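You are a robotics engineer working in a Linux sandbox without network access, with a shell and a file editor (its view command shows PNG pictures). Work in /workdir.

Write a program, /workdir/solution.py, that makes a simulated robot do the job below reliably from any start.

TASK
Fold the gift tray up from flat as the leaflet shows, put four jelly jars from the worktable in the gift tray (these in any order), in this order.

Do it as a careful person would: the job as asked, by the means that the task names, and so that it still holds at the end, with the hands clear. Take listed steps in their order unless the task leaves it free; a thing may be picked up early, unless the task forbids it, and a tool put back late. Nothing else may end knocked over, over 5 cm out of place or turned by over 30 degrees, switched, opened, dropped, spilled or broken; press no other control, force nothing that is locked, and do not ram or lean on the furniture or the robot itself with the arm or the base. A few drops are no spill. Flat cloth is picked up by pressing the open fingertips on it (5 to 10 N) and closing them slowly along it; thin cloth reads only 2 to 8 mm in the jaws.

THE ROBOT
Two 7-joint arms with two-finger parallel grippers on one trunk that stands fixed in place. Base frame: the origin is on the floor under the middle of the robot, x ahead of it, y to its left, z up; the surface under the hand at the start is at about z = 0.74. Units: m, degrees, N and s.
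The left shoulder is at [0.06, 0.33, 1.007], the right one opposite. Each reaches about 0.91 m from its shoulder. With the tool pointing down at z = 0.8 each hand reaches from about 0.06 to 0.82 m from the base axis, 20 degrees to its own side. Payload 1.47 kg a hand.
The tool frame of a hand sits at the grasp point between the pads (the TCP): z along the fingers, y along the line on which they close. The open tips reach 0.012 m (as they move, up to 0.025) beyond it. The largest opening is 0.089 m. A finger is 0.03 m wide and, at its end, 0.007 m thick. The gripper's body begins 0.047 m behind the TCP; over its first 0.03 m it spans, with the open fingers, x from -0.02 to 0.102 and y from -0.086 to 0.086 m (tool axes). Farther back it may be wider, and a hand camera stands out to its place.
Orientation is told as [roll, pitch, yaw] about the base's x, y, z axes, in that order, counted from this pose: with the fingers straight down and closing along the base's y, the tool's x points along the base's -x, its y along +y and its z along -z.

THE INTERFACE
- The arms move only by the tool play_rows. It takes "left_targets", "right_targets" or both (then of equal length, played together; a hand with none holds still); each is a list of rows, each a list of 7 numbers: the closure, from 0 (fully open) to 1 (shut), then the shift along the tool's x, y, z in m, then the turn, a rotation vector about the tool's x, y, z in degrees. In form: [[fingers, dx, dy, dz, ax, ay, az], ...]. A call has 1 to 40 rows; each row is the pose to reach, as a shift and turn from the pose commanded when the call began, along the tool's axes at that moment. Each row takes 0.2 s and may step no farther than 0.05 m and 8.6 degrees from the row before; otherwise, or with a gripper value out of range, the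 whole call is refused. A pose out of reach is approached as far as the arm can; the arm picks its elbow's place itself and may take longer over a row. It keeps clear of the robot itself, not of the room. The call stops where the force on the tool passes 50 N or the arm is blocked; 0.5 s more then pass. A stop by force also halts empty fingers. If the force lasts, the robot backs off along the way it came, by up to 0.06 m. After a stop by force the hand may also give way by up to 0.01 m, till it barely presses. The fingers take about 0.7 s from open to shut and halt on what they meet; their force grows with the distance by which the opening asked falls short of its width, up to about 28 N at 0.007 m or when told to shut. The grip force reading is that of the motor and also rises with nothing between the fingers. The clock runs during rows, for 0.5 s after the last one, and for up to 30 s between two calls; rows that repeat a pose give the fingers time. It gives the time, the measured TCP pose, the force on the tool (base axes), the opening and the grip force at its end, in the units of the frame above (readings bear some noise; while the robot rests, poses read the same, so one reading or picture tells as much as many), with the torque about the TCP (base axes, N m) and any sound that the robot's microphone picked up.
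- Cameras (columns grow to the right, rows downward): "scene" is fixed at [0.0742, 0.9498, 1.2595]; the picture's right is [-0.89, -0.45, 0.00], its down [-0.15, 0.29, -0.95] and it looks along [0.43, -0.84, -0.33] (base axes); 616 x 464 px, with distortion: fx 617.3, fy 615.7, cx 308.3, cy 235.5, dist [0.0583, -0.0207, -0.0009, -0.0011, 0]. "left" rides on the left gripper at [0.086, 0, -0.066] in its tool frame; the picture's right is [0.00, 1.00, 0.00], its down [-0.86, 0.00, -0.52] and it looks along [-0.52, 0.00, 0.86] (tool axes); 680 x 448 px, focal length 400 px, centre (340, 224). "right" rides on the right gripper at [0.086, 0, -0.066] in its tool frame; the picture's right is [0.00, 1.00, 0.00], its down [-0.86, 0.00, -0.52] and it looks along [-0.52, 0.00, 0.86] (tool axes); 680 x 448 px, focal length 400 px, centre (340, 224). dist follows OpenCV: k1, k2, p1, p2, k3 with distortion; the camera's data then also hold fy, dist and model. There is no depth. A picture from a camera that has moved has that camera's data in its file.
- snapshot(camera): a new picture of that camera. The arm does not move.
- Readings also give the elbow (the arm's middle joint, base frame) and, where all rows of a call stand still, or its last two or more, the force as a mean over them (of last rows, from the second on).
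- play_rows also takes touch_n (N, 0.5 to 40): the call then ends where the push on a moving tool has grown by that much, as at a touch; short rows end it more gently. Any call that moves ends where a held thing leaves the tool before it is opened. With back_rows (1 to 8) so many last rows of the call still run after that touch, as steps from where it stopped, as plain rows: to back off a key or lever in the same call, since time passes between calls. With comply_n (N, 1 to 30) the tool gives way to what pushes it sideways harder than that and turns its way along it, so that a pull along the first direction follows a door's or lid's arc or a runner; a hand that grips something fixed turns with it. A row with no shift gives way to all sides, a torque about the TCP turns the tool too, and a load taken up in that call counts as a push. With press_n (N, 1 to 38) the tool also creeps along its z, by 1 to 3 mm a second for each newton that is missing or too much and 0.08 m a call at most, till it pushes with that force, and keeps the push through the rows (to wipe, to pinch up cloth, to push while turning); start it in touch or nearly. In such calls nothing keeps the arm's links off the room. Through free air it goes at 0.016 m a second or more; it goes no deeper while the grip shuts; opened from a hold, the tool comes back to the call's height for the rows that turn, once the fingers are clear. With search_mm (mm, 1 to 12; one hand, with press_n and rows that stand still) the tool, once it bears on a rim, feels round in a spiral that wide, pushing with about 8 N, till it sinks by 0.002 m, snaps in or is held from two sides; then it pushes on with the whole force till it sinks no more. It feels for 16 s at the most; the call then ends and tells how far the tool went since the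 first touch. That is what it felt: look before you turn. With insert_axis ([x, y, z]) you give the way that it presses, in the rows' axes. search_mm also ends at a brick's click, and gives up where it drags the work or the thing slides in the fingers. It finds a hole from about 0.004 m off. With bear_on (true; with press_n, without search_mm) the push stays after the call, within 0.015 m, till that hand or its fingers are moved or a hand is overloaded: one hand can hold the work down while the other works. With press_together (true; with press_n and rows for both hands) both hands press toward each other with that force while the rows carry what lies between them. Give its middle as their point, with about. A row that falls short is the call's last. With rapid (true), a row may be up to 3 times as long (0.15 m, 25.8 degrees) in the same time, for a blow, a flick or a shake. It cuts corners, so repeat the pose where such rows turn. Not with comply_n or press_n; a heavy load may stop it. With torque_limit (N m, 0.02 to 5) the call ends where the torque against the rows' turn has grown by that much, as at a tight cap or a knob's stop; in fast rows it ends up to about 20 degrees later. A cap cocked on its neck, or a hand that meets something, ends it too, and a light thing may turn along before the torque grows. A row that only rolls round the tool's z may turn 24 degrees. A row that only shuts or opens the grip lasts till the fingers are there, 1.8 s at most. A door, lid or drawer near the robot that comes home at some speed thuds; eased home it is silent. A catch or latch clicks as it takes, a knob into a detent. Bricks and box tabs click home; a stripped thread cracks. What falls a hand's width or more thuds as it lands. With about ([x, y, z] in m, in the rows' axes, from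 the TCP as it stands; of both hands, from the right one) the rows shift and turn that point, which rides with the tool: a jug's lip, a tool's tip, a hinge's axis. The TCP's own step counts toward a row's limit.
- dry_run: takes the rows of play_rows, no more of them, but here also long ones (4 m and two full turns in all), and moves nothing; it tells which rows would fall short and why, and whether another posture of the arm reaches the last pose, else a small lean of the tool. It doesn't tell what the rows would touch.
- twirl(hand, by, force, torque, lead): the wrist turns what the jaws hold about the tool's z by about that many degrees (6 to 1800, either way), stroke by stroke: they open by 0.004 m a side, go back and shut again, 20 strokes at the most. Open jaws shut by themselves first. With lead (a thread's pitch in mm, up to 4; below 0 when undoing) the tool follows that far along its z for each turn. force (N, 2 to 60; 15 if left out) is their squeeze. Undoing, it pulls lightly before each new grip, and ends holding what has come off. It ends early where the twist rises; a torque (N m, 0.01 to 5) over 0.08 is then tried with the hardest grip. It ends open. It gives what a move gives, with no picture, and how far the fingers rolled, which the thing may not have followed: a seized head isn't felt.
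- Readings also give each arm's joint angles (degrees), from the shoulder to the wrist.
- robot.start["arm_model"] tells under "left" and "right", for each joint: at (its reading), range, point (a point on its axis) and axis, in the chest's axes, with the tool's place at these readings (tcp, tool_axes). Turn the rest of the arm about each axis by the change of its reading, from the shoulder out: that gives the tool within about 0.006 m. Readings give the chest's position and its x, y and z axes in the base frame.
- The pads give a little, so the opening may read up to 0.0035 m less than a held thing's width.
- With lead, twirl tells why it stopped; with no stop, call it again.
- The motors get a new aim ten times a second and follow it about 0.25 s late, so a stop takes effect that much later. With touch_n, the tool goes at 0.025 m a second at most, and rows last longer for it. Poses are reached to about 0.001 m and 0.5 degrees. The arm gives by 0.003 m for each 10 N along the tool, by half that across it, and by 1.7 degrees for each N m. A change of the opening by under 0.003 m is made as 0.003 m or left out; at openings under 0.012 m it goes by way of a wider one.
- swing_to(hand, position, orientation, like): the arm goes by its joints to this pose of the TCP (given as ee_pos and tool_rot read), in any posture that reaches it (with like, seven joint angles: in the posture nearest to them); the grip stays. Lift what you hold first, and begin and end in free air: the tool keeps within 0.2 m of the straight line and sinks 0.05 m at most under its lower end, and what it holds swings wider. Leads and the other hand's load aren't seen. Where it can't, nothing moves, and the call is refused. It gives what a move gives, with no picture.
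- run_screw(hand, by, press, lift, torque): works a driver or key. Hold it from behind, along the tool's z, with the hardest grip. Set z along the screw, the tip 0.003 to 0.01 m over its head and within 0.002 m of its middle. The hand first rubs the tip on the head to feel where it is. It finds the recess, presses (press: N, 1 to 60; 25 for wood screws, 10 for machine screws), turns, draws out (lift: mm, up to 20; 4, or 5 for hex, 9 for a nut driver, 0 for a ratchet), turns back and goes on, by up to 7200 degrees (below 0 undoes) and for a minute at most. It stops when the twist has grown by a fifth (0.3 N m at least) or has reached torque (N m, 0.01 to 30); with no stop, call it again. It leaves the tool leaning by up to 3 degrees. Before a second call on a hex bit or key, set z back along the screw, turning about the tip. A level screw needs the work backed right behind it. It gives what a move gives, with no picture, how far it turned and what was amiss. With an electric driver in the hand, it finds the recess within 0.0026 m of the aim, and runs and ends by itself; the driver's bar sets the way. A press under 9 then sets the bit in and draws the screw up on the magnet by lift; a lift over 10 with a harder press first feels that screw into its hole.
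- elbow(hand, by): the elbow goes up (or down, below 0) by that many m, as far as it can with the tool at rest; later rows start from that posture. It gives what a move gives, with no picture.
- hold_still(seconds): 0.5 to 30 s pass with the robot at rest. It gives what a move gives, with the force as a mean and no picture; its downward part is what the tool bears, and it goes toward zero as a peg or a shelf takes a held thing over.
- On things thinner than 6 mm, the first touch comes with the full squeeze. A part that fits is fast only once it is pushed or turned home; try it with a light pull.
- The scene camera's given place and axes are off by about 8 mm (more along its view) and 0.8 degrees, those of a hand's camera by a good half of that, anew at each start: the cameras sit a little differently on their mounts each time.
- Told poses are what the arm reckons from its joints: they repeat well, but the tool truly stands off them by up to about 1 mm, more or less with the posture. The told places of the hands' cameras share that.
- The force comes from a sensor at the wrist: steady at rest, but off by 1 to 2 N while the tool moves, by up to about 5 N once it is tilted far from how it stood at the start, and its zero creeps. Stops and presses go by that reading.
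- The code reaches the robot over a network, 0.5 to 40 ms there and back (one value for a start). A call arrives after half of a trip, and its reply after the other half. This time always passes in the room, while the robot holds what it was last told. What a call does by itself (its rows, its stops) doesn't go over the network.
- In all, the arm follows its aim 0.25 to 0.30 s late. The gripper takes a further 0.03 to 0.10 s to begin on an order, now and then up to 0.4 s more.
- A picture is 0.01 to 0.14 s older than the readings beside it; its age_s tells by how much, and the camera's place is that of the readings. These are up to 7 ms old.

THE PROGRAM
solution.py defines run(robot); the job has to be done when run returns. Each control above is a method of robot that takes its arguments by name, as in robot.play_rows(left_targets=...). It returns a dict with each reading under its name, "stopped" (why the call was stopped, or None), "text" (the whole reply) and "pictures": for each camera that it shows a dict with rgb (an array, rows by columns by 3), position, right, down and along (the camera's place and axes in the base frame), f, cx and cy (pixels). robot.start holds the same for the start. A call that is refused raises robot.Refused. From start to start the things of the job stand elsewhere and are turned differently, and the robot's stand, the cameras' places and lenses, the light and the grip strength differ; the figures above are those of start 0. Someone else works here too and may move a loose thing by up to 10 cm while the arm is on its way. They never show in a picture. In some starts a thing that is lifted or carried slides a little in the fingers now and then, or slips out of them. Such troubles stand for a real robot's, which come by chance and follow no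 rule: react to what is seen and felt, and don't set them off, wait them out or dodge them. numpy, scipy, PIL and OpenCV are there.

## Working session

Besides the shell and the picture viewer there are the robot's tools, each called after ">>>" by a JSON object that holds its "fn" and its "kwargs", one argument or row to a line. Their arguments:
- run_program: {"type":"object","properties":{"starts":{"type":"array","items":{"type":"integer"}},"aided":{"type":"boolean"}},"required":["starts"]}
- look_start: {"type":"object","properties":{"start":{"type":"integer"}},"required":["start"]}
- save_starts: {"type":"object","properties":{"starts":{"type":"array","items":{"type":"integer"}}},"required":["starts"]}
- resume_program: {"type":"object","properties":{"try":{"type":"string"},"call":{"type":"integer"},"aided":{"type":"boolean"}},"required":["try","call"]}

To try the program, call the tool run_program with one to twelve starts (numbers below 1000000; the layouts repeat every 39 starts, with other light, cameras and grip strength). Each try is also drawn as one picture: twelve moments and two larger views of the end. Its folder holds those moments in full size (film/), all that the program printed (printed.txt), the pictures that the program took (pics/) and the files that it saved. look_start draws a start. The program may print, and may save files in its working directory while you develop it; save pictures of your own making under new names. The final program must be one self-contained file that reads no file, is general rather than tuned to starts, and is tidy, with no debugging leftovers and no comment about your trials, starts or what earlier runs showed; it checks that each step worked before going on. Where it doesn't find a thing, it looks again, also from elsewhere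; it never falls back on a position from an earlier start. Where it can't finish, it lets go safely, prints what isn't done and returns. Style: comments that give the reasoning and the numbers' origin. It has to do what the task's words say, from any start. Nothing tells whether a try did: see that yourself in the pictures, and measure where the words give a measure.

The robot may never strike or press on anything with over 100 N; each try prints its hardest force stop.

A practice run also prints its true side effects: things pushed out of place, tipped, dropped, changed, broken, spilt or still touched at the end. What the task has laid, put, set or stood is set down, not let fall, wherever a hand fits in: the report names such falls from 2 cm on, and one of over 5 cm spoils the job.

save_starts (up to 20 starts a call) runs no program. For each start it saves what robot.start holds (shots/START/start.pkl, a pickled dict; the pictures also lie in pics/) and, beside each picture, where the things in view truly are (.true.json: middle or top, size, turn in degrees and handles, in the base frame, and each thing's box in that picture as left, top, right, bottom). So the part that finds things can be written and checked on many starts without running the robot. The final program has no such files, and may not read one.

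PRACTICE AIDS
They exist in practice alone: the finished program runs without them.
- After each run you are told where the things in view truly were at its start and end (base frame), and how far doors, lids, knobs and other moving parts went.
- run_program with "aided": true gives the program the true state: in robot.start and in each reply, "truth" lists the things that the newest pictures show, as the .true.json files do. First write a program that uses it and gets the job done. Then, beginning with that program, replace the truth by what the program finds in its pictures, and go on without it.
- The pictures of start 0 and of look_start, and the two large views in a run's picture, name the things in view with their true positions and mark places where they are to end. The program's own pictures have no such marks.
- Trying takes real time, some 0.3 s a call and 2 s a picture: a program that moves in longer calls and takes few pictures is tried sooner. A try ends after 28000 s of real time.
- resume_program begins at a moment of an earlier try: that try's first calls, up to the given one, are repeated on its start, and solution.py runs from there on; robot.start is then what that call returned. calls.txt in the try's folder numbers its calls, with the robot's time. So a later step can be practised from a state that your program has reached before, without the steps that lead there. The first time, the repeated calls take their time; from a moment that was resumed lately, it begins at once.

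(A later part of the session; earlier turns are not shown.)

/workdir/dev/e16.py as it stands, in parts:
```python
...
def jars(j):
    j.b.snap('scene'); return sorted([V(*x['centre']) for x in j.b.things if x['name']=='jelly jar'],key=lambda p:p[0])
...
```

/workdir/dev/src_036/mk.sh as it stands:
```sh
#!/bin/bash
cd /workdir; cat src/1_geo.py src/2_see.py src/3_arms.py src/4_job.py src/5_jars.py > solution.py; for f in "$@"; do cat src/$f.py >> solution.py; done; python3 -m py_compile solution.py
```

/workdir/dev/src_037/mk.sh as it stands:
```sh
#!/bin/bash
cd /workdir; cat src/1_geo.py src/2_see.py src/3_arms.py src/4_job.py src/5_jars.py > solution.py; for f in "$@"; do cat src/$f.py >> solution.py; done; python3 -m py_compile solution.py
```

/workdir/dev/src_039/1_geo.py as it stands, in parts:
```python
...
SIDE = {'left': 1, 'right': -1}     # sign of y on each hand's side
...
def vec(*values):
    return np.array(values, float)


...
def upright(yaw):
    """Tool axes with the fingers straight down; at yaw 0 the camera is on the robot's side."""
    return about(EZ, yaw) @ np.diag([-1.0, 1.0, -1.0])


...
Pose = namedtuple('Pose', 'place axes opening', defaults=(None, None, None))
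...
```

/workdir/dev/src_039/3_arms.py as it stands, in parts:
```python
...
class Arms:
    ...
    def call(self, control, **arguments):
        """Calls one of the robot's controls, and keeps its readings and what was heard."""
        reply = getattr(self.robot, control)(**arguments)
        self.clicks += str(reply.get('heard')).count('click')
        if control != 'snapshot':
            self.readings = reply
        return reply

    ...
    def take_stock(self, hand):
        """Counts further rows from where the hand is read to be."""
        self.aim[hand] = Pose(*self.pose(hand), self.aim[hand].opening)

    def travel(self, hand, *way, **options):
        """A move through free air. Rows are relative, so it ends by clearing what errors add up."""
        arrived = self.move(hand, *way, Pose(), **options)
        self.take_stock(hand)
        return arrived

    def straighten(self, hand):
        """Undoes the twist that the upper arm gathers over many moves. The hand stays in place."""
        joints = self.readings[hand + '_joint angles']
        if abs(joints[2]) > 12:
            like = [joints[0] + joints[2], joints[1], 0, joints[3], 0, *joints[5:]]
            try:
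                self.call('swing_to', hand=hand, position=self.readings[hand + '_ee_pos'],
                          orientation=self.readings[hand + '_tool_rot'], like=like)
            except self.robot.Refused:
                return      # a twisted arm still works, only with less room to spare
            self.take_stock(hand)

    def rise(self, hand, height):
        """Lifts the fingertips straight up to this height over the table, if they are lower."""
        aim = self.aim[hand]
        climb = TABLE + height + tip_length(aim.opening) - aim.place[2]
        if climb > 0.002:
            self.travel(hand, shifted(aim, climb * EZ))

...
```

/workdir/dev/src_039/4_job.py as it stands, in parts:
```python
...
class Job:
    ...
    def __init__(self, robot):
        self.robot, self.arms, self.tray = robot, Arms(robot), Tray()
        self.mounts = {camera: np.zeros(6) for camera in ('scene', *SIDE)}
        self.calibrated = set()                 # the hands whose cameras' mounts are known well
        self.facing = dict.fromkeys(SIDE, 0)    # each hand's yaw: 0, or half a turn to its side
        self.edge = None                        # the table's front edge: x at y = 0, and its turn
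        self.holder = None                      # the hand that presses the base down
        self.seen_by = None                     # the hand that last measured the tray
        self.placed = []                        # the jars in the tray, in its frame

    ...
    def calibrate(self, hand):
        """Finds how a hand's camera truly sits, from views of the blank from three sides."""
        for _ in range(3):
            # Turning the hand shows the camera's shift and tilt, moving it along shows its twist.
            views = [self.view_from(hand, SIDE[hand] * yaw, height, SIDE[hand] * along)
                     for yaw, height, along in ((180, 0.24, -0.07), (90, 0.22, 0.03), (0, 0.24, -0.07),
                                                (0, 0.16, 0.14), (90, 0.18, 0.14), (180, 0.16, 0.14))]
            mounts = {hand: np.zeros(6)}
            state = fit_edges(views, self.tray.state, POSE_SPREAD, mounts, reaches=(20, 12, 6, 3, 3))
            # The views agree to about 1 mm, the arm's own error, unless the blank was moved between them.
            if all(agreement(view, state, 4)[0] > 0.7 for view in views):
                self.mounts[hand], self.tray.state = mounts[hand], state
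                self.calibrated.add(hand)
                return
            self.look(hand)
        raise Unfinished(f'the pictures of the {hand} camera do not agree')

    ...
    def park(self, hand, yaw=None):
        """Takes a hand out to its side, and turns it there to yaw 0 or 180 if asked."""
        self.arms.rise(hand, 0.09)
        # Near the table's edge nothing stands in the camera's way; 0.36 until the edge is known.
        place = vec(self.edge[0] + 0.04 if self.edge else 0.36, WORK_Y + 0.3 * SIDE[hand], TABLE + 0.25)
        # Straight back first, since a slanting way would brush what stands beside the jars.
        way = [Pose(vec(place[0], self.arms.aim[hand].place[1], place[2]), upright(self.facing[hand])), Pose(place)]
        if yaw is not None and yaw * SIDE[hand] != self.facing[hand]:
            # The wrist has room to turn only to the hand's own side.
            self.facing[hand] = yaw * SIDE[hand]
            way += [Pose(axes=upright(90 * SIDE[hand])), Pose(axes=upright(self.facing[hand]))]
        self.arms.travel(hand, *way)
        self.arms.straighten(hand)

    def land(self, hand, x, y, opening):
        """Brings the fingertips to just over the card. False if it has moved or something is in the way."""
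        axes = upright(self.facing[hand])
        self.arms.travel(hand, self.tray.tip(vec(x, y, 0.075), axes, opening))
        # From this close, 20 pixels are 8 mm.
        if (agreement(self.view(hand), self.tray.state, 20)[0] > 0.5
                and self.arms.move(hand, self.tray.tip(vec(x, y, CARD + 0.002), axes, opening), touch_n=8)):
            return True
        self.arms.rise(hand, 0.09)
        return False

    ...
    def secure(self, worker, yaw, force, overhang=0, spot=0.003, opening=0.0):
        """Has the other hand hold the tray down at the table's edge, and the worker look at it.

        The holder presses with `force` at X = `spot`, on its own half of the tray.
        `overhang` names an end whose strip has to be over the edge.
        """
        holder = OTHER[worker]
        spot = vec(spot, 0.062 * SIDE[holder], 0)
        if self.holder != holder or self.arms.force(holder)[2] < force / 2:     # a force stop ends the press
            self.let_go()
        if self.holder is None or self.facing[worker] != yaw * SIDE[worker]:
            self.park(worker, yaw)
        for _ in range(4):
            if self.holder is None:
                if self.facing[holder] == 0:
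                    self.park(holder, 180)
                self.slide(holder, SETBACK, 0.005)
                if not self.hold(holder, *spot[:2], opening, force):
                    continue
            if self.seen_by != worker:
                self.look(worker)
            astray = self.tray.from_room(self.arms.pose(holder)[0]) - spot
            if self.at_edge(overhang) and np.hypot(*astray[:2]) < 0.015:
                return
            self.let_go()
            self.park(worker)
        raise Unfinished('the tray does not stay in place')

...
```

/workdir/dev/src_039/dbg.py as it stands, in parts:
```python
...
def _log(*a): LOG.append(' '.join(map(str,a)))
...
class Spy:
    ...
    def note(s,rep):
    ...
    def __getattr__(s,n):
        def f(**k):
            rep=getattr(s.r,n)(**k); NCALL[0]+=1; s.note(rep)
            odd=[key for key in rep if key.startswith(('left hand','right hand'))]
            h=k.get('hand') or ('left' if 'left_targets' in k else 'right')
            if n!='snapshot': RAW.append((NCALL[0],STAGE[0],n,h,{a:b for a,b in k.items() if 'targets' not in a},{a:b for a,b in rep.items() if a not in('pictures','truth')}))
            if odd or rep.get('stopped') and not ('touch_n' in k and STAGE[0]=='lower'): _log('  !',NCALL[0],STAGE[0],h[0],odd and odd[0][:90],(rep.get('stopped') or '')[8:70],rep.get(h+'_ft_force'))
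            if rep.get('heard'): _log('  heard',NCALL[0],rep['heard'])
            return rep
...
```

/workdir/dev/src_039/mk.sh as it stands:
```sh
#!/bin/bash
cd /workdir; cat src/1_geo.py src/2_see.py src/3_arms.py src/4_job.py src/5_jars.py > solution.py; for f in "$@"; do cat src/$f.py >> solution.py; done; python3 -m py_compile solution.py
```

```bash
cd /workdir && python3 - <<'EOF'
s=open('src/3_arms.py').read()
a=s.index('    def straighten'); b=s.index('    def rise')
s=s[:a]+'''    def settle(self, hand, yaw):
        """Swings an arm that waits at its side into its plain posture, with the hand at yaw 0 or 180.

        Under rows the upper arm gathers a twist, and at first the wrist may be wound either way.
        """
        plain = vec(0, -25, 0, 136, 0, 68, yaw - 175)       # as read there; -175 is the wrist's stop
        if np.abs(self.readings[hand + '_joint angles'] - plain)[[2, 6]].max() > 12:
            try:
                self.call('swing_to', hand=hand, position=self.readings[hand + '_ee_pos'],
                          orientation=[0, 0, yaw], like=plain.tolist())
            except self.robot.Refused:
                return      # the next rows then turn the hand, only with less room to spare
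            self.take_stock(hand)

'''+s[b:]
open('src/3_arms.py','w').write(s)
s=open('src/4_job.py').read()
a=s.index("        # Straight back first, since"); b=s.index('    def land(')
s=s[:a]+'''        # Straight back first, since a slanting way would brush what stands beside the jars.
        back = vec(place[0], self.arms.aim[hand].place[1], place[2])
        self.arms.travel(hand, Pose(back, upright(self.facing[hand])), Pose(place))
        if yaw is not None:
            self.facing[hand] = yaw
        self.arms.settle(hand, self.facing[hand])

'''+s[b:]
s=s.replace("# each hand's yaw: 0, or half a turn to its side","# each hand's yaw: 0 or 180")
s=s.replace("self.facing[worker] != yaw * SIDE[worker]","self.facing[worker] != yaw")
s=s.replace("""            # Turning the hand shows the camera's shift and tilt, moving it along shows its twist.
""","""            # Turning the hand shows the camera's shift and tilt, moving it along shows its twist.
            # The wrist has room to turn only through the hand's own side.
""")
open('src/4_job.py','w').write(s)
EOF
grep -n "facing" src/[1-5]*.py | cut -c1-150; src/mk.sh dbg; grep -c . /dev/null; for d in runs/039_*; do echo $d $(grep -c '^survey' $d/log.txt) $(grep -c '^pick' $d/log.txt) $(grep -c '^roll_end' $d/log.txt) $(grep -c '^fold_wall' $d/log.txt) $(grep -c 'land.*False' $d/log.txt) $(grep -o 'thud' $d/log.txt); done
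```

```text
src/3_arms.py:137:    def under_flap(self, hinge, outward, length, angle, lean, facing):
src/3_arms.py:145:        axes = about(np.cross(EZ, outward), lean) @ facing
src/3_arms.py:148:        return self.tip(point, axes, offset=-HALF_FINGER * np.sign(facing[:, 0] @ outward) * EX)
src/4_job.py:27:        self.facing = dict.fromkeys(SIDE, 0)    # each hand's yaw: 0 or 180
src/4_job.py:59:            view = self.view_from(hand, self.facing[hand], height, along)
src/4_job.py:110:        self.arms.travel(hand, Pose(back, upright(self.facing[hand])), Pose(place))
src/4_job.py:112:            self.facing[hand] = yaw
src/4_job.py:113:        self.arms.settle(hand, self.facing[hand])
src/4_job.py:117:        axes = upright(self.facing[hand])
src/4_job.py:144:            way.append(tray.tip(vec(0.015, 0, 0), upright(self.facing[hand]), OPEN))
src/4_job.py:203:        if self.holder is None or self.facing[worker] != yaw:
src/4_job.py:207:                if self.facing[holder] == 0:
src/4_job.py:238:                views.append(self.view_from(hand, self.facing[hand], height))
0
runs/039_start39 1 4 3 2 0
runs/039_start42 1 4 2 2 0
runs/039_start46 2 5 2 2 0
runs/039_start47 1 4 2 2 0
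runs/039_start49 1 4 3 2 0
runs/039_start50 1 4 3 2 0
runs/039_start51 1 4 2 2 0
runs/039_start52 1 4 3 2 0
runs/039_start53 1 4 2 2 0
runs/039_start54 0 0 0 0 0
runs/039_start55 1 4 2 2 0
runs/039_start57 2 5 3 2 0
```

```bash
cd /workdir && python3 - <<'EOF'
s=open('src/dbg.py').read()
s=s.replace("            rep=getattr(s.r,n)(**k); NCALL[0]+=1; s.note(rep)\n","            try: rep=getattr(s.r,n)(**k)\n            except s.r.Refused as e: _log('  !',NCALL[0],'REFUSED',n,str(e)[:200]); raise\n            NCALL[0]+=1; s.note(rep)\n")
open('src/dbg.py','w').write(s)
EOF
src/mk.sh dbg; for r in 46 57; do grep -E '^(survey|pick|set_in|count)' runs/039_start$r/log.txt | cut -c1-150; done
```

```text
count_jars 289 []
survey 292 [[0.78, 0.048], [0.782, -0.066], [0.793, 0.141], [0.795, 0.218]]
pick['left', -5, 28] 299-304 t=827 ->False o0.0000
survey 306 [[0.782, -0.065], [0.793, 0.141], [0.795, 0.219], [0.833, 0.01]]
pick['right', -25, 40] 314-320 t=855 ->True o0.0391
set_in['right', 40] 320-324 t=863 ->None o0.0391
count_jars 326 [[0.032, 0.042]]
pick['left', -5, 28] 330-336 t=883 ->True o0.0391
set_in['left', 28] 336-340 t=892 ->None o0.0391
count_jars 342 [[0.032, 0.042], [0.034, -0.042]]
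pick['left', -5, 28] 345-351 t=909 ->True o0.0397
set_in['left', 28] 351-355 t=917 ->None o0.0397
count_jars 357 [[-0.018, 0.042], [0.032, 0.042], [0.034, -0.042]]
pick['left', -10, 44] 360-366 t=935 ->True o0.0391
set_in['left', 44] 366-370 t=943 ->None o0.0391
count_jars 372 [[-0.02, -0.041], [-0.018, 0.041], [0.032, 0.042], [0.034, -0.043]]
count_jars 323 []
survey 326 [[0.765, -0.115], [0.771, 0.188], [0.777, 0.022], [0.782, 0.094]]
pick['right', -25, 40] 334-339 t=895 ->False o0.0000
survey 341 [[0.771, 0.188], [0.776, 0.022], [0.782, 0.095], [0.805, -0.058]]
pick['left', -5, 28] 348-354 t=922 ->True o0.0396
set_in['left', 28] 354-358 t=929 ->None o0.0396
count_jars 360 [[0.033, 0.042]]
pick['left', -5, 28] 363-369 t=946 ->True o0.0399
set_in['left', 28] 369-373 t=954 ->None o0.0399
count_jars 375 [[0.033, -0.041], [0.033, 0.041]]
pick['left', -5, 28] 378-384 t=970 ->True o0.0396
set_in['left', 28] 384-388 t=978 ->None o0.0396
count_jars 390 [[-0.019, 0.042], [0.033, -0.041], [0.033, 0.042]]
pick['right', -25, 44] 395-401 t=999 ->True o0.0396
set_in['right', 44] 401-405 t=1008 ->None o0.0396
count_jars 407 [[-0.02, 0.043], [-0.018, -0.04], [0.033, -0.04], [0.033, 0.042]]
```

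>>> {"fn": "run_program", "kwargs": {
  "starts": [54,59,60,61,62,63,64,66,67,68,69,71]
}}

```text
start 54: the program ran to its end; ended at 928 s after 374 calls; force stops 0; side effects: none; picture: runs/041_start54/film.png
truly, at the start (base frame, m): gift tray middle [0.603, 0.109, 0.741], turned -115.0 degrees; jelly jar middle [0.783, -0.066, 0.768], turned -90.0 degrees; gift tray inside top [0.607, 0.108, 0.743], turned -115.0 degrees; jelly jar middle [0.79, 0.196, 0.768], turned -79.0 degrees; jelly jar middle [0.82, 0.088, 0.768], turned -96.0 degrees; jelly jar middle [0.807, 0.004, 0.768], turned -98.0 degrees; gift tray left front ear middle [0.578, 0.27, 0.741], turned to 0.0 degrees (shut 90.0, open 0.0); gift tray front wall middle [0.519, 0.149, 0.741], turned to 0.0 degrees (shut 90.0, open 0.0); gift tray right inner wall middle [0.52, -0.066, 0.741], turned to 0.0 degrees (shut 90.0, open 0.0); gift tray right wall top middle [0.533, -0.04, 0.741], turned to 0.0 degrees (shut 90.0, open 0.0); gift tray right front ear middle [0.463, 0.027, 0.741], turned to 0.0 degrees (shut 90.0, open 0.0); gift tray right outer wall middle [0.545, -0.013, 0.741], turned to 0.0 degrees (shut 90.0, open 0.0); gift tray left outer wall middle [0.661, 0.231, 0.741], turned to 0.0 degrees (shut 90.0, open 0.0); gift tray left wall top middle [0.674, 0.258, 0.741], turned to 0.0 degrees (shut 90.0, open 0.0); gift tray right back ear middle [0.628, -0.051, 0.741], turned to 0.0 degrees (shut 90.0, open 0.0); gift tray left inner wall middle [0.686, 0.285, 0.741], turned to 0.0 degrees (shut 90.0, open 0.0)
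truly, at the end (base frame, m): gift tray middle [0.527, 0.012, 0.741], turned -90.0 degrees; jelly jar middle [0.557, 0.055, 0.771], turned -70.0 degrees; gift tray inside top [0.531, 0.012, 0.743], turned -90.0 degrees; jelly jar middle [0.559, -0.03, 0.771], turned -74.0 degrees; jelly jar middle [0.508, 0.054, 0.771], turned -92.0 degrees; jelly jar middle [0.508, -0.031, 0.771], turned -91.0 degrees; gift tray left wall top middle [0.526, 0.118, 0.794], turned to 94.0 degrees (shut 90.0, open 0.0); gift tray right wall top middle [0.527, -0.093, 0.794], turned to 92.6 degrees (shut 90.0, open 0.0); gift tray right front ear middle [0.49, -0.093, 0.767], turned to 89.6 degrees (shut 90.0, open 0.0); gift tray left outer wall middle [0.526, 0.121, 0.768], turned to 89.5 degrees (shut 90.0, open 0.0); gift tray right outer wall middle [0.527, -0.096, 0.768], turned to 89.5 degrees (shut 90.0, open 0.0); gift tray left inner wall middle [0.526, 0.114, 0.768], turned to 85.3 degrees (shut 90.0, open 0.0); gift tray right inner wall middle [0.527, -0.089, 0.768], turned to 86.7 degrees (shut 90.0, open 0.0); gift tray left back ear middle [0.563, 0.118, 0.767], turned to 89.6 degrees (shut 90.0, open 0.0); gift tray right back ear middle [0.564, -0.093, 0.767], turned to 89.6 degrees (shut 90.0, open 0.0); chew tower leaflet middle [0.731, -0.42, 0.873], turned 90.0 degrees
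truly, parts that move: gift tray left front ear turns from 90 (shut) to 0 (open) degrees: 0 at the start, -65.9 to 151.2 on the way, 89.6 at the end; gift tray front wall turns from 90 (shut) to 0 (open) degrees: 0 at the start, 0 to 156.9 on the way, 89.4 at the end; gift tray right inner wall turns from 90 (shut) to 0 (open) degrees: 0 at the start, 0 to 109.1 on the way, 86.7 at the end; gift tray right wall top turns from 90 (shut) to 0 (open) degrees: 0 at the start, 0 to 98.6 on the way, 92.6 at the end; gift tray right front ear turns from 90 (shut) to 0 (open) degrees: 0 at the start, -65.9 to 147.2 on the way, 89.6 at the end; gift tray right outer wall turns from 90 (shut) to 0 (open) degrees: 0 at the start, 0 to 90.5 on the way, 89.5 at the end; gift tray left outer wall turns from 90 (shut) to 0 (open) degrees: 0 at the start, 0 to 90.5 on the way, 89.5 at the end; gift tray left wall top turns from 90 (shut) to 0 (open) degrees: 0 at the start, 0 to 98.6 on the way, 94 at the end
END 374 calls; odd: []

start 59: the program ran to its end; ended at 927 s after 376 calls; force stops 0; side effects: none; picture: runs/041_start59/film.png
truly, at the start (base frame, m): gift tray middle [0.518, -0.012, 0.741], turned 75.0 degrees; jelly jar middle [0.751, 0.034, 0.768], turned -82.0 degrees; gift tray inside top [0.514, -0.011, 0.743], turned 75.0 degrees; jelly jar middle [0.779, 0.118, 0.768], turned -47.0 degrees; jelly jar middle [0.779, -0.042, 0.768], turned -94.0 degrees; jelly jar middle [0.752, -0.105, 0.768], turned -97.0 degrees; gift tray right back ear middle [0.465, 0.142, 0.741], turned to 0.0 degrees (shut 90.0, open 0.0); gift tray right inner wall middle [0.569, 0.175, 0.741], turned to 0.0 degrees (shut 90.0, open 0.0); gift tray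 right wall top middle [0.561, 0.147, 0.741], turned to 0.0 degrees (shut 90.0, open 0.0); gift tray right outer wall middle [0.553, 0.118, 0.741], turned to 0.0 degrees (shut 90.0, open 0.0); gift tray left wall top middle [0.474, -0.171, 0.741], turned to 0.0 degrees (shut 90.0, open 0.0); gift tray left outer wall middle [0.482, -0.143, 0.741], turned to 0.0 degrees (shut 90.0, open 0.0); gift tray left inner wall middle [0.466, -0.2, 0.741], turned to 0.0 degrees (shut 90.0, open 0.0); gift tray left back ear middle [0.394, -0.118, 0.741], turned to 0.0 degrees (shut 90.0, open 0.0); gift tray left front ear middle [0.571, -0.166, 0.741], turned to 0.0 degrees (shut 90.0, open 0.0); gift tray right front ear middle [0.642, 0.093, 0.741], turned to 0.0 degrees (shut 90.0, open 0.0)
truly, at the end (base frame, m): gift tray middle [0.474, 0.009, 0.741], turned 90.0 degrees; jelly jar middle [0.508, 0.051, 0.771], turned -79.0 degrees; gift tray inside top [0.47, 0.009, 0.743], turned 90.0 degrees; jelly jar middle [0.506, -0.032, 0.771], turned -72.0 degrees; jelly jar middle [0.456, 0.051, 0.771], turned -89.0 degrees; jelly jar middle [0.454, -0.035, 0.771], turned -43.0 degrees; gift tray right wall top middle [0.474, 0.114, 0.794], turned to 93.8 degrees (shut 90.0, open 0.0); gift tray left wall top middle [0.473, -0.096, 0.794], turned to 92.6 degrees (shut 90.0, open 0.0); gift tray right outer wall middle [0.474, 0.118, 0.768], turned to 89.5 degrees (shut 90.0, open 0.0); gift tray left outer wall middle [0.473, -0.1, 0.768], turned to 89.5 degrees (shut 90.0, open 0.0); gift tray right inner wall middle [0.474, 0.11, 0.768], turned to 85.4 degrees (shut 90.0, open 0.0); gift tray left inner wall middle [0.473, -0.092, 0.768], turned to 86.6 degrees (shut 90.0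, open 0.0); gift tray left front ear middle [0.511, -0.096, 0.767], turned to 89.6 degrees (shut 90.0, open 0.0); gift tray right front ear middle [0.511, 0.114, 0.767], turned to 89.6 degrees (shut 90.0, open 0.0); chew tower leaflet middle [0.681, -0.47, 0.873], turned 90.0 degrees; gift tray back wall middle [0.407, 0.009, 0.768], turned to 89.7 degrees (shut 90.0, open 0.0)
truly, parts that move: gift tray right back ear turns from 90 (shut) to 0 (open) degrees: 0 at the start, -68.6 to 151.4 on the way, 89.6 at the end; gift tray right inner wall turns from 90 (shut) to 0 (open) degrees: 0 at the start, 0 to 108.3 on the way, 85.4 at the end; gift tray right wall top turns from 90 (shut) to 0 (open) degrees: 0 at the start, 0 to 98.8 on the way, 93.8 at the end; gift tray right outer wall turns from 90 (shut) to 0 (open) degrees: 0 at the start, 0 to 90.5 on the way, 89.5 at the end; gift tray left wall top turns from 90 (shut) to 0 (open) degrees: 0 at the start, 0 to 98.7 on the way, 92.6 at the end; gift tray left outer wall turns from 90 (shut) to 0 (open) degrees: 0 at the start, 0 to 90.5 on the way, 89.5 at the end; gift tray left inner wall turns from 90 (shut) to 0 (open) degrees: 0 at the start, 0 to 108 on the way, 86.6 at the end; gift tray left back ear turns from 90 (shut) to 0 (open) degrees: 0 at the start, -68.6 to 147.6 on the way, 89.6 at the end
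END 376 calls; odd: []

start 60: the program ran to its end; ended at 969 s after 406 calls; force stops 0; side effects: none; picture: runs/041_start60/film.png
truly, at the start (base frame, m): gift tray middle [0.617, 0.134, 0.741], turned -94.0 degrees; jelly jar middle [0.823, 0.139, 0.768], turned -122.0 degrees; gift tray inside top [0.621, 0.134, 0.743], turned -94.0 degrees; jelly jar middle [0.819, -0.039, 0.768], turned -78.0 degrees; jelly jar middle [0.854, 0.059, 0.768], turned -63.0 degrees; jelly jar middle [0.89, 0.212, 0.768], turned -76.0 degrees; gift tray right inner wall middle [0.603, -0.059, 0.741], turned to 0.0 degrees (shut 90.0, open 0.0); gift tray right front ear middle [0.515, 0.007, 0.741], turned to 0.0 degrees (shut 90.0, open 0.0); gift tray right wall top middle [0.605, -0.03, 0.741], turned to 0.0 degrees (shut 90.0, open 0.0); gift tray right outer wall middle [0.607, 0.0, 0.741], turned to 0.0 degrees (shut 90.0, open 0.0); gift tray right back ear middle [0.698, -0.007, 0.741], turned to 0.0 degrees (shut 90.0, open 0.0); gift tray front wall middle [0.524, 0.141, 0.741], turned to 0.0 degrees (shut 90.0, open 0.0); gift tray left front ear middle [0.535, 0.275, 0.741], turned to 0.0 degrees (shut 90.0, open 0.0); gift tray left outer wall middle [0.626, 0.269, 0.741], turned to 0.0 degrees (shut 90.0, open 0.0); gift tray left wall top middle [0.629, 0.299, 0.741], turned to 0.0 degrees (shut 90.0, open 0.0); gift tray left inner wall middle [0.631, 0.328, 0.741], turned to 0.0 degrees (shut 90.0, open 0.0)
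truly, at the end (base frame, m): gift tray middle [0.572, 0.011, 0.741], turned -90.0 degrees; jelly jar middle [0.603, 0.054, 0.771], turned -72.0 degrees; gift tray inside top [0.576, 0.011, 0.743], turned -90.0 degrees; jelly jar middle [0.603, -0.032, 0.771], turned -117.0 degrees; jelly jar middle [0.55, 0.053, 0.771], turned -51.0 degrees; jelly jar middle [0.553, -0.033, 0.771], turned -70.0 degrees; gift tray right wall top middle [0.572, -0.094, 0.794], turned to 93.2 degrees (shut 90.0, open 0.0); gift tray left wall top middle [0.571, 0.116, 0.794], turned to 94.0 degrees (shut 90.0, open 0.0); gift tray right outer wall middle [0.572, -0.097, 0.768], turned to 89.5 degrees (shut 90.0, open 0.0); gift tray left outer wall middle [0.571, 0.12, 0.768], turned to 89.5 degrees (shut 90.0, open 0.0); gift tray right inner wall middle [0.572, -0.09, 0.768], turned to 86.0 degrees (shut 90.0, open 0.0); gift tray left inner wall middle [0.571, 0.112, 0.768], turned to 85.2 degrees (shut 90.0, open 0.0); gift tray right back ear middle [0.609, -0.094, 0.767], turned to 89.6 degrees (shut 90.0, open 0.0); gift tray left back ear middle [0.608, 0.116, 0.767], turned to 89.6 degrees (shut 90.0, open 0.0); chew tower leaflet middle [0.781, -0.37, 0.873], turned 90.0 degrees; gift tray front wall middle [0.505, 0.011, 0.768], turned to 89.6 degrees (shut 90.0, open 0.0)
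truly, parts that move: gift tray right inner wall turns from 90 (shut) to 0 (open) degrees: 0 at the start, 0 to 108 on the way, 86 at the end; gift tray right front ear turns from 90 (shut) to 0 (open) degrees: 0 at the start, -70.1 to 146.1 on the way, 89.6 at the end; gift tray right wall top turns from 90 (shut) to 0 (open) degrees: 0 at the start, 0 to 98.8 on the way, 93.2 at the end; gift tray right outer wall turns from 90 (shut) to 0 (open) degrees: 0 at the start, 0 to 90.5 on the way, 89.5 at the end; gift tray right back ear turns from 90 (shut) to 0 (open) degrees: 0 at the start, -56.9 to 147.2 on the way, 89.6 at the end; gift tray front wall turns from 90 (shut) to 0 (open) degrees: 0 at the start, 0 to 158.2 on the way, 89.6 at the end; gift tray left front ear turns from 90 (shut) to 0 (open) degrees: 0 at the start, -70.1 to 148.3 on the way, 89.6 at the end; gift tray left outer wall turns from 90 (shut) to 0 (open) degrees: 0 at the start, 0 to 90.5 on the way, 89.5 at the end
END 406 calls; odd: ['255 roll_end l [] ']

start 61: the program ran to its end; ended at 939 s after 387 calls; force stops 0; side effects: none; picture: runs/041_start61/film.png
truly, at the start (base frame, m): gift tray middle [0.608, 0.064, 0.741], turned -82.0 degrees; jelly jar middle [0.821, 0.035, 0.768], turned -117.0 degrees; gift tray inside top [0.612, 0.065, 0.743], turned -82.0 degrees; jelly jar middle [0.77, -0.11, 0.768], turned -132.0 degrees; jelly jar middle [0.754, 0.142, 0.768], turned -98.0 degrees; jelly jar middle [0.828, -0.035, 0.768], turned -88.0 degrees; gift tray left inner wall middle [0.581, 0.257, 0.741], turned to 0.0 degrees (shut 90.0, open 0.0); gift tray left wall top middle [0.585, 0.227, 0.741], turned to 0.0 degrees (shut 90.0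, open 0.0); gift tray right front ear middle [0.536, -0.082, 0.741], turned to 0.0 degrees (shut 90.0, open 0.0); gift tray left outer wall middle [0.589, 0.198, 0.741], turned to 0.0 degrees (shut 90.0, open 0.0); gift tray left front ear middle [0.498, 0.184, 0.741], turned to 0.0 degrees (shut 90.0, open 0.0); gift tray left back ear middle [0.68, 0.21, 0.741], turned to 0.0 degrees (shut 90.0, open 0.0); gift tray right inner wall middle [0.635, -0.128, 0.741], turned to 0.0 degrees (shut 90.0, open 0.0); gift tray right wall top middle [0.631, -0.099, 0.741], turned to 0.0 degrees (shut 90.0, open 0.0); gift tray right outer wall middle [0.627, -0.069, 0.741], turned to 0.0 degrees (shut 90.0, open 0.0); gift tray front wall middle [0.516, 0.051, 0.741], turned to 0.0 degrees (shut 90.0, open 0.0)
truly, at the end (base frame, m): gift tray middle [0.521, 0.012, 0.741], turned -90.0 degrees; jelly jar middle [0.554, 0.054, 0.771], turned -94.0 degrees; gift tray inside top [0.525, 0.012, 0.743], turned -90.0 degrees; jelly jar middle [0.552, -0.03, 0.771], turned -107.0 degrees; jelly jar middle [0.503, 0.053, 0.771], turned -72.0 degrees; jelly jar middle [0.501, -0.032, 0.771], turned -73.0 degrees; gift tray left wall top middle [0.521, 0.118, 0.794], turned to 92.6 degrees (shut 90.0, open 0.0); gift tray right wall top middle [0.522, -0.093, 0.794], turned to 93.2 degrees (shut 90.0, open 0.0); gift tray left outer wall middle [0.521, 0.121, 0.768], turned to 89.5 degrees (shut 90.0, open 0.0); gift tray right outer wall middle [0.522, -0.096, 0.768], turned to 89.5 degrees (shut 90.0, open 0.0); gift tray left inner wall middle [0.521, 0.114, 0.768], turned to 86.6 degrees (shut 90.0, open 0.0); gift tray right inner wall middle [0.522, -0.089, 0.768], turned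 to 86.0 degrees (shut 90.0, open 0.0); gift tray left back ear middle [0.558, 0.118, 0.767], turned to 89.6 degrees (shut 90.0, open 0.0); gift tray front wall middle [0.455, 0.012, 0.768], turned to 89.5 degrees (shut 90.0, open 0.0); chew tower leaflet middle [0.731, -0.47, 0.873], turned 90.0 degrees; gift tray back wall middle [0.588, 0.012, 0.768], turned to 89.6 degrees (shut 90.0, open 0.0)
truly, parts that move: gift tray left inner wall turns from 90 (shut) to 0 (open) degrees: 0 at the start, 0 to 109.7 on the way, 86.6 at the end; gift tray left wall top turns from 90 (shut) to 0 (open) degrees: 0 at the start, 0 to 99.3 on the way, 92.6 at the end; gift tray right front ear turns from 90 (shut) to 0 (open) degrees: 0 at the start, -67.3 to 147.1 on the way, 89.6 at the end; gift tray left outer wall turns from 90 (shut) to 0 (open) degrees: 0 at the start, 0 to 90.5 on the way, 89.5 at the end; gift tray left front ear turns from 90 (shut) to 0 (open) degrees: 0 at the start, -67.3 to 150.9 on the way, 89.6 at the end; gift tray left back ear turns from 90 (shut) to 0 (open) degrees: 0 at the start, -70.8 to 150.2 on the way, 89.6 at the end; gift tray right inner wall turns from 90 (shut) to 0 (open) degrees: 0 at the start, 0 to 108.8 on the way, 86 at the end; gift tray right wall top turns from 90 (shut) to 0 (open) degrees: 0 at the start, 0 to 98.7 on the way, 93.2 at the end
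END 387 calls; odd: []

start 62: the program ran to its end; ended at 958 s after 388 calls; force stops 0; side effects: none; picture: runs/041_start62/film.png
truly, at the start (base frame, m): gift tray middle [0.518, -0.026, 0.741], turned -68.0 degrees; jelly jar middle [0.758, 0.108, 0.768], turned -97.0 degrees; gift tray inside top [0.522, -0.025, 0.743], turned -68.0 degrees; jelly jar middle [0.734, 0.004, 0.768], turned -116.0 degrees; jelly jar middle [0.743, -0.168, 0.768], turned -73.0 degrees; jelly jar middle [0.755, -0.088, 0.768], turned -110.0 degrees; gift tray right front ear middle [0.483, -0.185, 0.741], turned to 0.0 degrees (shut 90.0, open 0.0); gift tray front wall middle [0.431, -0.061, 0.741], turned to 0.0 degrees (shut 90.0, open 0.0); gift tray right outer wall middle [0.568, -0.151, 0.741], turned to 0.0 degrees (shut 90.0, open 0.0); gift tray right wall top middle [0.58, -0.179, 0.741], turned to 0.0 degrees (shut 90.0, open 0.0); gift tray left inner wall middle [0.445, 0.154, 0.741], turned to 0.0 degrees (shut 90.0, open 0.0); gift tray left wall top middle [0.456, 0.127, 0.741], turned to 0.0 degrees (shut 90.0, open 0.0); gift tray right inner wall middle [0.591, -0.206, 0.741], turned to 0.0 degrees (shut 90.0, open 0.0); gift tray left outer wall middle [0.467, 0.099, 0.741], turned to 0.0 degrees (shut 90.0, open 0.0); gift tray left front ear middle [0.382, 0.064, 0.741], turned to 0.0 degrees (shut 90.0, open 0.0); gift tray left back ear middle [0.552, 0.133, 0.741], turned to 0.0 degrees (shut 90.0, open 0.0)
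truly, at the end (base frame, m): gift tray middle [0.474, 0.008, 0.741], turned -91.0 degrees; jelly jar middle [0.507, 0.049, 0.771], turned -112.0 degrees; gift tray inside top [0.478, 0.008, 0.743], turned -91.0 degrees; jelly jar middle [0.503, -0.034, 0.771], turned -48.0 degrees; jelly jar middle [0.455, 0.051, 0.771], turned -106.0 degrees; jelly jar middle [0.454, -0.034, 0.771], turned -93.0 degrees; gift tray right wall top middle [0.472, -0.097, 0.794], turned to 92.6 degrees (shut 90.0, open 0.0); gift tray left wall top middle [0.476, 0.113, 0.794], turned to 93.9 degrees (shut 90.0, open 0.0); gift tray right front ear middle [0.435, -0.096, 0.767], turned to 89.6 degrees (shut 90.0, open 0.0); gift tray right outer wall middle [0.472, -0.1, 0.768], turned to 89.5 degrees (shut 90.0, open 0.0); gift tray left outer wall middle [0.476, 0.117, 0.768], turned to 89.5 degrees (shut 90.0, open 0.0); gift tray right inner wall middle [0.472, -0.093, 0.768], turned to 86.6 degrees (shut 90.0, open 0.0); gift tray left inner wall middle [0.475, 0.11, 0.768], turned to 85.3 degrees (shut 90.0, open 0.0); gift tray right back ear middle [0.509, -0.097, 0.767], turned to 89.6 degrees (shut 90.0, open 0.0); gift tray left back ear middle [0.512, 0.113, 0.767], turned to 89.6 degrees (shut 90.0, open 0.0); gift tray front wall middle [0.407, 0.009, 0.768], turned to 89.4 degrees (shut 90.0, open 0.0)
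truly, parts that move: gift tray right front ear turns from 90 (shut) to 0 (open) degrees: 0 at the start, -53.2 to 149.1 on the way, 89.6 at the end; gift tray front wall turns from 90 (shut) to 0 (open) degrees: 0 at the start, 0 to 153 on the way, 89.4 at the end; gift tray right outer wall turns from 90 (shut) to 0 (open) degrees: 0 at the start, 0 to 90.5 on the way, 89.5 at the end; gift tray right wall top turns from 90 (shut) to 0 (open) degrees: 0 at the start, 0 to 98.7 on the way, 92.6 at the end; gift tray left inner wall turns from 90 (shut) to 0 (open) degrees: 0 at the start, 0 to 100.2 on the way, 85.3 at the end; gift tray left wall top turns from 90 (shut) to 0 (open) degrees: 0 at the start, 0 to 98.4 on the way, 93.9 at the end; gift tray right inner wall turns from 90 (shut) to 0 (open) degrees: 0 at the start, 0 to 108.7 on the way, 86.6 at the end; gift tray left outer wall turns from 90 (shut) to 0 (open) degrees: 0 at the start, 0 to 90.5 on the way, 89.5 at the end
END 388 calls; odd: ['238 roll_end l [] ', '309 slide l [] in ']

start 63: the program ran to its end; ended at 900 s after 365 calls; force stops 0; side effects: none; picture: runs/041_start63/film.png
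truly, at the start (base frame, m): gift tray middle [0.532, 0.019, 0.741], turned -110.0 degrees; jelly jar middle [0.723, -0.078, 0.768], turned -67.0 degrees; gift tray inside top [0.535, 0.018, 0.743], turned -110.0 degrees; jelly jar middle [0.745, 0.022, 0.768], turned -64.0 degrees; jelly jar middle [0.732, 0.22, 0.768], turned -63.0 degrees; jelly jar middle [0.717, 0.13, 0.768], turned -76.0 degrees; gift tray left front ear middle [0.492, 0.177, 0.741], turned to 0.0 degrees (shut 90.0, open 0.0); gift tray right front ear middle [0.399, -0.075, 0.741], turned to 0.0 degrees (shut 90.0, open 0.0); gift tray front wall middle [0.444, 0.052, 0.741], turned to 0.0 degrees (shut 90.0, open 0.0); gift tray left outer wall middle [0.578, 0.146, 0.741], turned to 0.0 degrees (shut 90.0, open 0.0); gift tray left wall top middle [0.589, 0.174, 0.741], turned to 0.0 degrees (shut 90.0, open 0.0); gift tray right wall top middle [0.475, -0.135, 0.741], turned to 0.0 degrees (shut 90.0, open 0.0); gift tray right outer wall middle [0.485, -0.107, 0.741], turned to 0.0 degrees (shut 90.0, open 0.0); gift tray left inner wall middle [0.599, 0.202, 0.741], turned to 0.0 degrees (shut 90.0, open 0.0); gift tray right inner wall middle [0.464, -0.163, 0.741], turned to 0.0 degrees (shut 90.0, open 0.0); gift tray right back ear middle [0.571, -0.139, 0.741], turned to 0.0 degrees (shut 90.0, open 0.0)
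truly, at the end (base frame, m): gift tray middle [0.473, 0.012, 0.741], turned -89.0 degrees; jelly jar middle [0.505, 0.054, 0.771], turned -70.0 degrees; gift tray inside top [0.477, 0.012, 0.743], turned -89.0 degrees; jelly jar middle [0.506, -0.03, 0.771], turned -61.0 degrees; jelly jar middle [0.452, 0.053, 0.771], turned -57.0 degrees; jelly jar middle [0.453, -0.032, 0.771], turned -59.0 degrees; gift tray left wall top middle [0.471, 0.118, 0.794], turned to 92.7 degrees (shut 90.0, open 0.0); gift tray right wall top middle [0.475, -0.093, 0.794], turned to 92.9 degrees (shut 90.0, open 0.0); gift tray right front ear middle [0.437, -0.093, 0.767], turned to 89.6 degrees (shut 90.0, open 0.0); gift tray left outer wall middle [0.471, 0.121, 0.768], turned to 89.5 degrees (shut 90.0, open 0.0); gift tray right outer wall middle [0.475, -0.096, 0.768], turned to 89.5 degrees (shut 90.0, open 0.0); gift tray left inner wall middle [0.471, 0.114, 0.768], turned to 86.6 degrees (shut 90.0, open 0.0); gift tray right inner wall middle [0.474, -0.089, 0.768], turned to 86.4 degrees (shut 90.0, open 0.0); gift tray left back ear middle [0.508, 0.118, 0.767], turned to 89.6 degrees (shut 90.0, open 0.0); gift tray right back ear middle [0.512, -0.092, 0.767], turned to 89.6 degrees (shut 90.0, open 0.0); chew tower leaflet middle [0.681, -0.42, 0.873], turned 90.0 degrees
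truly, parts that move: gift tray left front ear turns from 90 (shut) to 0 (open) degrees: 0 at the start, -64.3 to 152.9 on the way, 89.6 at the end; gift tray right front ear turns from 90 (shut) to 0 (open) degrees: 0 at the start, -64.3 to 147.4 on the way, 89.6 at the end; gift tray front wall turns from 90 (shut) to 0 (open) degrees: 0 at the start, 0 to 156.4 on the way, 89.4 at the end; gift tray left outer wall turns from 90 (shut) to 0 (open) degrees: 0 at the start, 0 to 90.5 on the way, 89.5 at the end; gift tray left wall top turns from 90 (shut) to 0 (open) degrees: 0 at the start, 0 to 98.6 on the way, 92.7 at the end; gift tray right wall top turns from 90 (shut) to 0 (open) degrees: 0 at the start, 0 to 98.6 on the way, 92.9 at the end; gift tray right outer wall turns from 90 (shut) to 0 (open) degrees: 0 at the start, 0 to 90.5 on the way, 89.5 at the end; gift tray left inner wall turns from 90 (shut) to 0 (open) degrees: 0 at the start, 0 to 106.4 on the way, 86.6 at the end
END 365 calls; odd: []

start 64: the program ran to its end; ended at 999 s after 414 calls; force stops 0; side effects: none; picture: runs/041_start64/film.png
truly, at the start (base frame, m): gift tray middle [0.526, 0.015, 0.741], turned -94.0 degrees; jelly jar middle [0.686, -0.007, 0.768], turned -113.0 degrees; gift tray inside top [0.53, 0.014, 0.743], turned -94.0 degrees; jelly jar middle [0.692, -0.157, 0.768], turned -110.0 degrees; jelly jar middle [0.69, 0.099, 0.768], turned -86.0 degrees; jelly jar middle [0.689, -0.078, 0.768], turned -86.0 degrees; gift tray left front ear middle [0.445, 0.156, 0.741], turned to 0.0 degrees (shut 90.0, open 0.0); gift tray right inner wall middle [0.511, -0.179, 0.741], turned to 0.0 degrees (shut 90.0, open 0.0); gift tray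 right wall top middle [0.514, -0.15, 0.741], turned to 0.0 degrees (shut 90.0, open 0.0); gift tray left outer wall middle [0.537, 0.149, 0.741], turned to 0.0 degrees (shut 90.0, open 0.0); gift tray right front ear middle [0.424, -0.113, 0.741], turned to 0.0 degrees (shut 90.0, open 0.0); gift tray left wall top middle [0.539, 0.179, 0.741], turned to 0.0 degrees (shut 90.0, open 0.0); gift tray front wall middle [0.433, 0.022, 0.741], turned to 0.0 degrees (shut 90.0, open 0.0); gift tray right outer wall middle [0.516, -0.12, 0.741], turned to 0.0 degrees (shut 90.0, open 0.0); gift tray left inner wall middle [0.541, 0.208, 0.741], turned to 0.0 degrees (shut 90.0, open 0.0); gift tray right back ear middle [0.607, -0.127, 0.741], turned to 0.0 degrees (shut 90.0, open 0.0)
truly, at the end (base frame, m): gift tray middle [0.425, 0.012, 0.741], turned -91.0 degrees; jelly jar middle [0.457, 0.054, 0.771], turned -152.0 degrees; gift tray inside top [0.429, 0.012, 0.743], turned -91.0 degrees; jelly jar middle [0.458, -0.033, 0.771], turned -82.0 degrees; jelly jar middle [0.407, 0.054, 0.771], turned -82.0 degrees; jelly jar middle [0.404, -0.032, 0.771], turned -101.0 degrees; gift tray left wall top middle [0.426, 0.117, 0.794], turned to 93.4 degrees (shut 90.0, open 0.0); gift tray right wall top middle [0.424, -0.094, 0.794], turned to 92.6 degrees (shut 90.0, open 0.0); gift tray left outer wall middle [0.427, 0.12, 0.768], turned to 89.5 degrees (shut 90.0, open 0.0); gift tray right outer wall middle [0.424, -0.097, 0.768], turned to 89.5 degrees (shut 90.0, open 0.0); gift tray left inner wall middle [0.426, 0.113, 0.768], turned to 85.8 degrees (shut 90.0, open 0.0); gift tray right inner wall middle [0.424, -0.09, 0.768], turned to 86.7 degrees (shut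 90.0, open 0.0); gift tray left back ear middle [0.464, 0.116, 0.767], turned to 89.6 degrees (shut 90.0, open 0.0); gift tray right back ear middle [0.461, -0.094, 0.767], turned to 89.6 degrees (shut 90.0, open 0.0); gift tray front wall middle [0.359, 0.012, 0.768], turned to 89.6 degrees (shut 90.0, open 0.0); gift tray back wall middle [0.492, 0.011, 0.768], turned to 89.4 degrees (shut 90.0, open 0.0)
truly, parts that move: gift tray left front ear turns from 90 (shut) to 0 (open) degrees: 0 at the start, -68.5 to 148.5 on the way, 89.6 at the end; gift tray right inner wall turns from 90 (shut) to 0 (open) degrees: 0 at the start, 0 to 108.9 on the way, 86.7 at the end; gift tray right wall top turns from 90 (shut) to 0 (open) degrees: 0 at the start, 0 to 98.8 on the way, 92.6 at the end; gift tray left outer wall turns from 90 (shut) to 0 (open) degrees: 0 at the start, 0 to 90.5 on the way, 89.5 at the end; gift tray right front ear turns from 90 (shut) to 0 (open) degrees: 0 at the start, -68.5 to 147.2 on the way, 89.6 at the end; gift tray left wall top turns from 90 (shut) to 0 (open) degrees: 0 at the start, 0 to 98.7 on the way, 93.4 at the end; gift tray front wall turns from 90 (shut) to 0 (open) degrees: 0 at the start, 0 to 157.7 on the way, 89.6 at the end; gift tray right outer wall turns from 90 (shut) to 0 (open) degrees: 0 at the start, 0 to 90.5 on the way, 89.5 at the end
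END 414 calls; odd: ['324 slide l [] in ']

start 66: the program ran to its end; ended at 963 s after 386 calls; force stops 0; side effects: none; picture: runs/041_start66/film.png
truly, at the start (base frame, m): gift tray middle [0.498, -0.055, 0.741], turned -93.0 degrees; jelly jar middle [0.683, -0.218, 0.768], turned -120.0 degrees; gift tray inside top [0.502, -0.055, 0.743], turned -93.0 degrees; jelly jar middle [0.683, -0.085, 0.768], turned -65.0 degrees; jelly jar middle [0.757, 0.109, 0.768], turned -73.0 degrees; jelly jar middle [0.71, 0.027, 0.768], turned -124.0 degrees; gift tray right inner wall middle [0.487, -0.249, 0.741], turned to 0.0 degrees (shut 90.0, open 0.0); gift tray right wall top middle [0.489, -0.219, 0.741], turned to 0.0 degrees (shut 90.0, open 0.0); gift tray right outer wall middle [0.491, -0.19, 0.741], turned to 0.0 degrees (shut 90.0, open 0.0); gift tray right front ear middle [0.399, -0.184, 0.741], turned to 0.0 degrees (shut 90.0, open 0.0); gift tray right back ear middle [0.582, -0.194, 0.741], turned to 0.0 degrees (shut 90.0, open 0.0); gift tray left front ear middle [0.414, 0.085, 0.741], turned to 0.0 degrees (shut 90.0, open 0.0); gift tray left inner wall middle [0.509, 0.139, 0.741], turned to 0.0 degrees (shut 90.0, open 0.0); gift tray left wall top middle [0.507, 0.11, 0.741], turned to 0.0 degrees (shut 90.0, open 0.0); gift tray left outer wall middle [0.506, 0.08, 0.741], turned to 0.0 degrees (shut 90.0, open 0.0); gift tray left back ear middle [0.597, 0.074, 0.741], turned to 0.0 degrees (shut 90.0, open 0.0)
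truly, at the end (base frame, m): gift tray middle [0.473, 0.01, 0.741], turned -90.0 degrees; jelly jar middle [0.504, 0.053, 0.771], turned -94.0 degrees; gift tray inside top [0.477, 0.01, 0.743], turned -90.0 degrees; jelly jar middle [0.505, -0.032, 0.771], turned -60.0 degrees; jelly jar middle [0.454, 0.052, 0.771], turned -119.0 degrees; jelly jar middle [0.454, -0.032, 0.771], turned -64.0 degrees; gift tray right wall top middle [0.473, -0.096, 0.794], turned to 93.7 degrees (shut 90.0, open 0.0); gift tray left wall top middle [0.473, 0.115, 0.794], turned to 92.7 degrees (shut 90.0, open 0.0); gift tray right front ear middle [0.436, -0.096, 0.767], turned to 89.6 degrees (shut 90.0, open 0.0); gift tray right outer wall middle [0.473, -0.099, 0.768], turned to 89.5 degrees (shut 90.0, open 0.0); gift tray left outer wall middle [0.473, 0.118, 0.768], turned to 89.5 degrees (shut 90.0, open 0.0); gift tray right inner wall middle [0.473, -0.092, 0.768], turned to 85.5 degrees (shut 90.0, open 0.0); gift tray left inner wall middle [0.473, 0.111, 0.768], turned to 86.5 degrees (shut 90.0, open 0.0); gift tray right back ear middle [0.51, -0.096, 0.767], turned to 89.6 degrees (shut 90.0, open 0.0); gift tray left back ear middle [0.51, 0.115, 0.767], turned to 89.6 degrees (shut 90.0, open 0.0); gift tray front wall middle [0.406, 0.01, 0.768], turned to 89.4 degrees (shut 90.0, open 0.0)
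truly, parts that move: gift tray right inner wall turns from 90 (shut) to 0 (open) degrees: 0 at the start, 0 to 109 on the way, 85.5 at the end; gift tray right wall top turns from 90 (shut) to 0 (open) degrees: 0 at the start, 0 to 98.5 on the way, 93.7 at the end; gift tray right outer wall turns from 90 (shut) to 0 (open) degrees: 0 at the start, 0 to 90.5 on the way, 89.5 at the end; gift tray right front ear turns from 90 (shut) to 0 (open) degrees: 0 at the start, -61.5 to 149.1 on the way, 89.6 at the end; gift tray right back ear turns from 90 (shut) to 0 (open) degrees: 0 at the start, -69.2 to 146 on the way, 89.6 at the end; gift tray left front ear turns from 90 (shut) to 0 (open) degrees: 0 at the start, -61.5 to 149.5 on the way, 89.6 at the end; gift tray left inner wall turns from 90 (shut) to 0 (open) degrees: 0 at the start, 0 to 109.2 on the way, 86.5 at the end; gift tray left wall top turns from 90 (shut) to 0 (open) degrees: 0 at the start, 0 to 98.5 on the way, 92.7 at the end
END 386 calls; odd: []

start 67: the program ran to its end; ended at 928 s after 375 calls; force stops 0; side effects: none; picture: runs/041_start67/film.png
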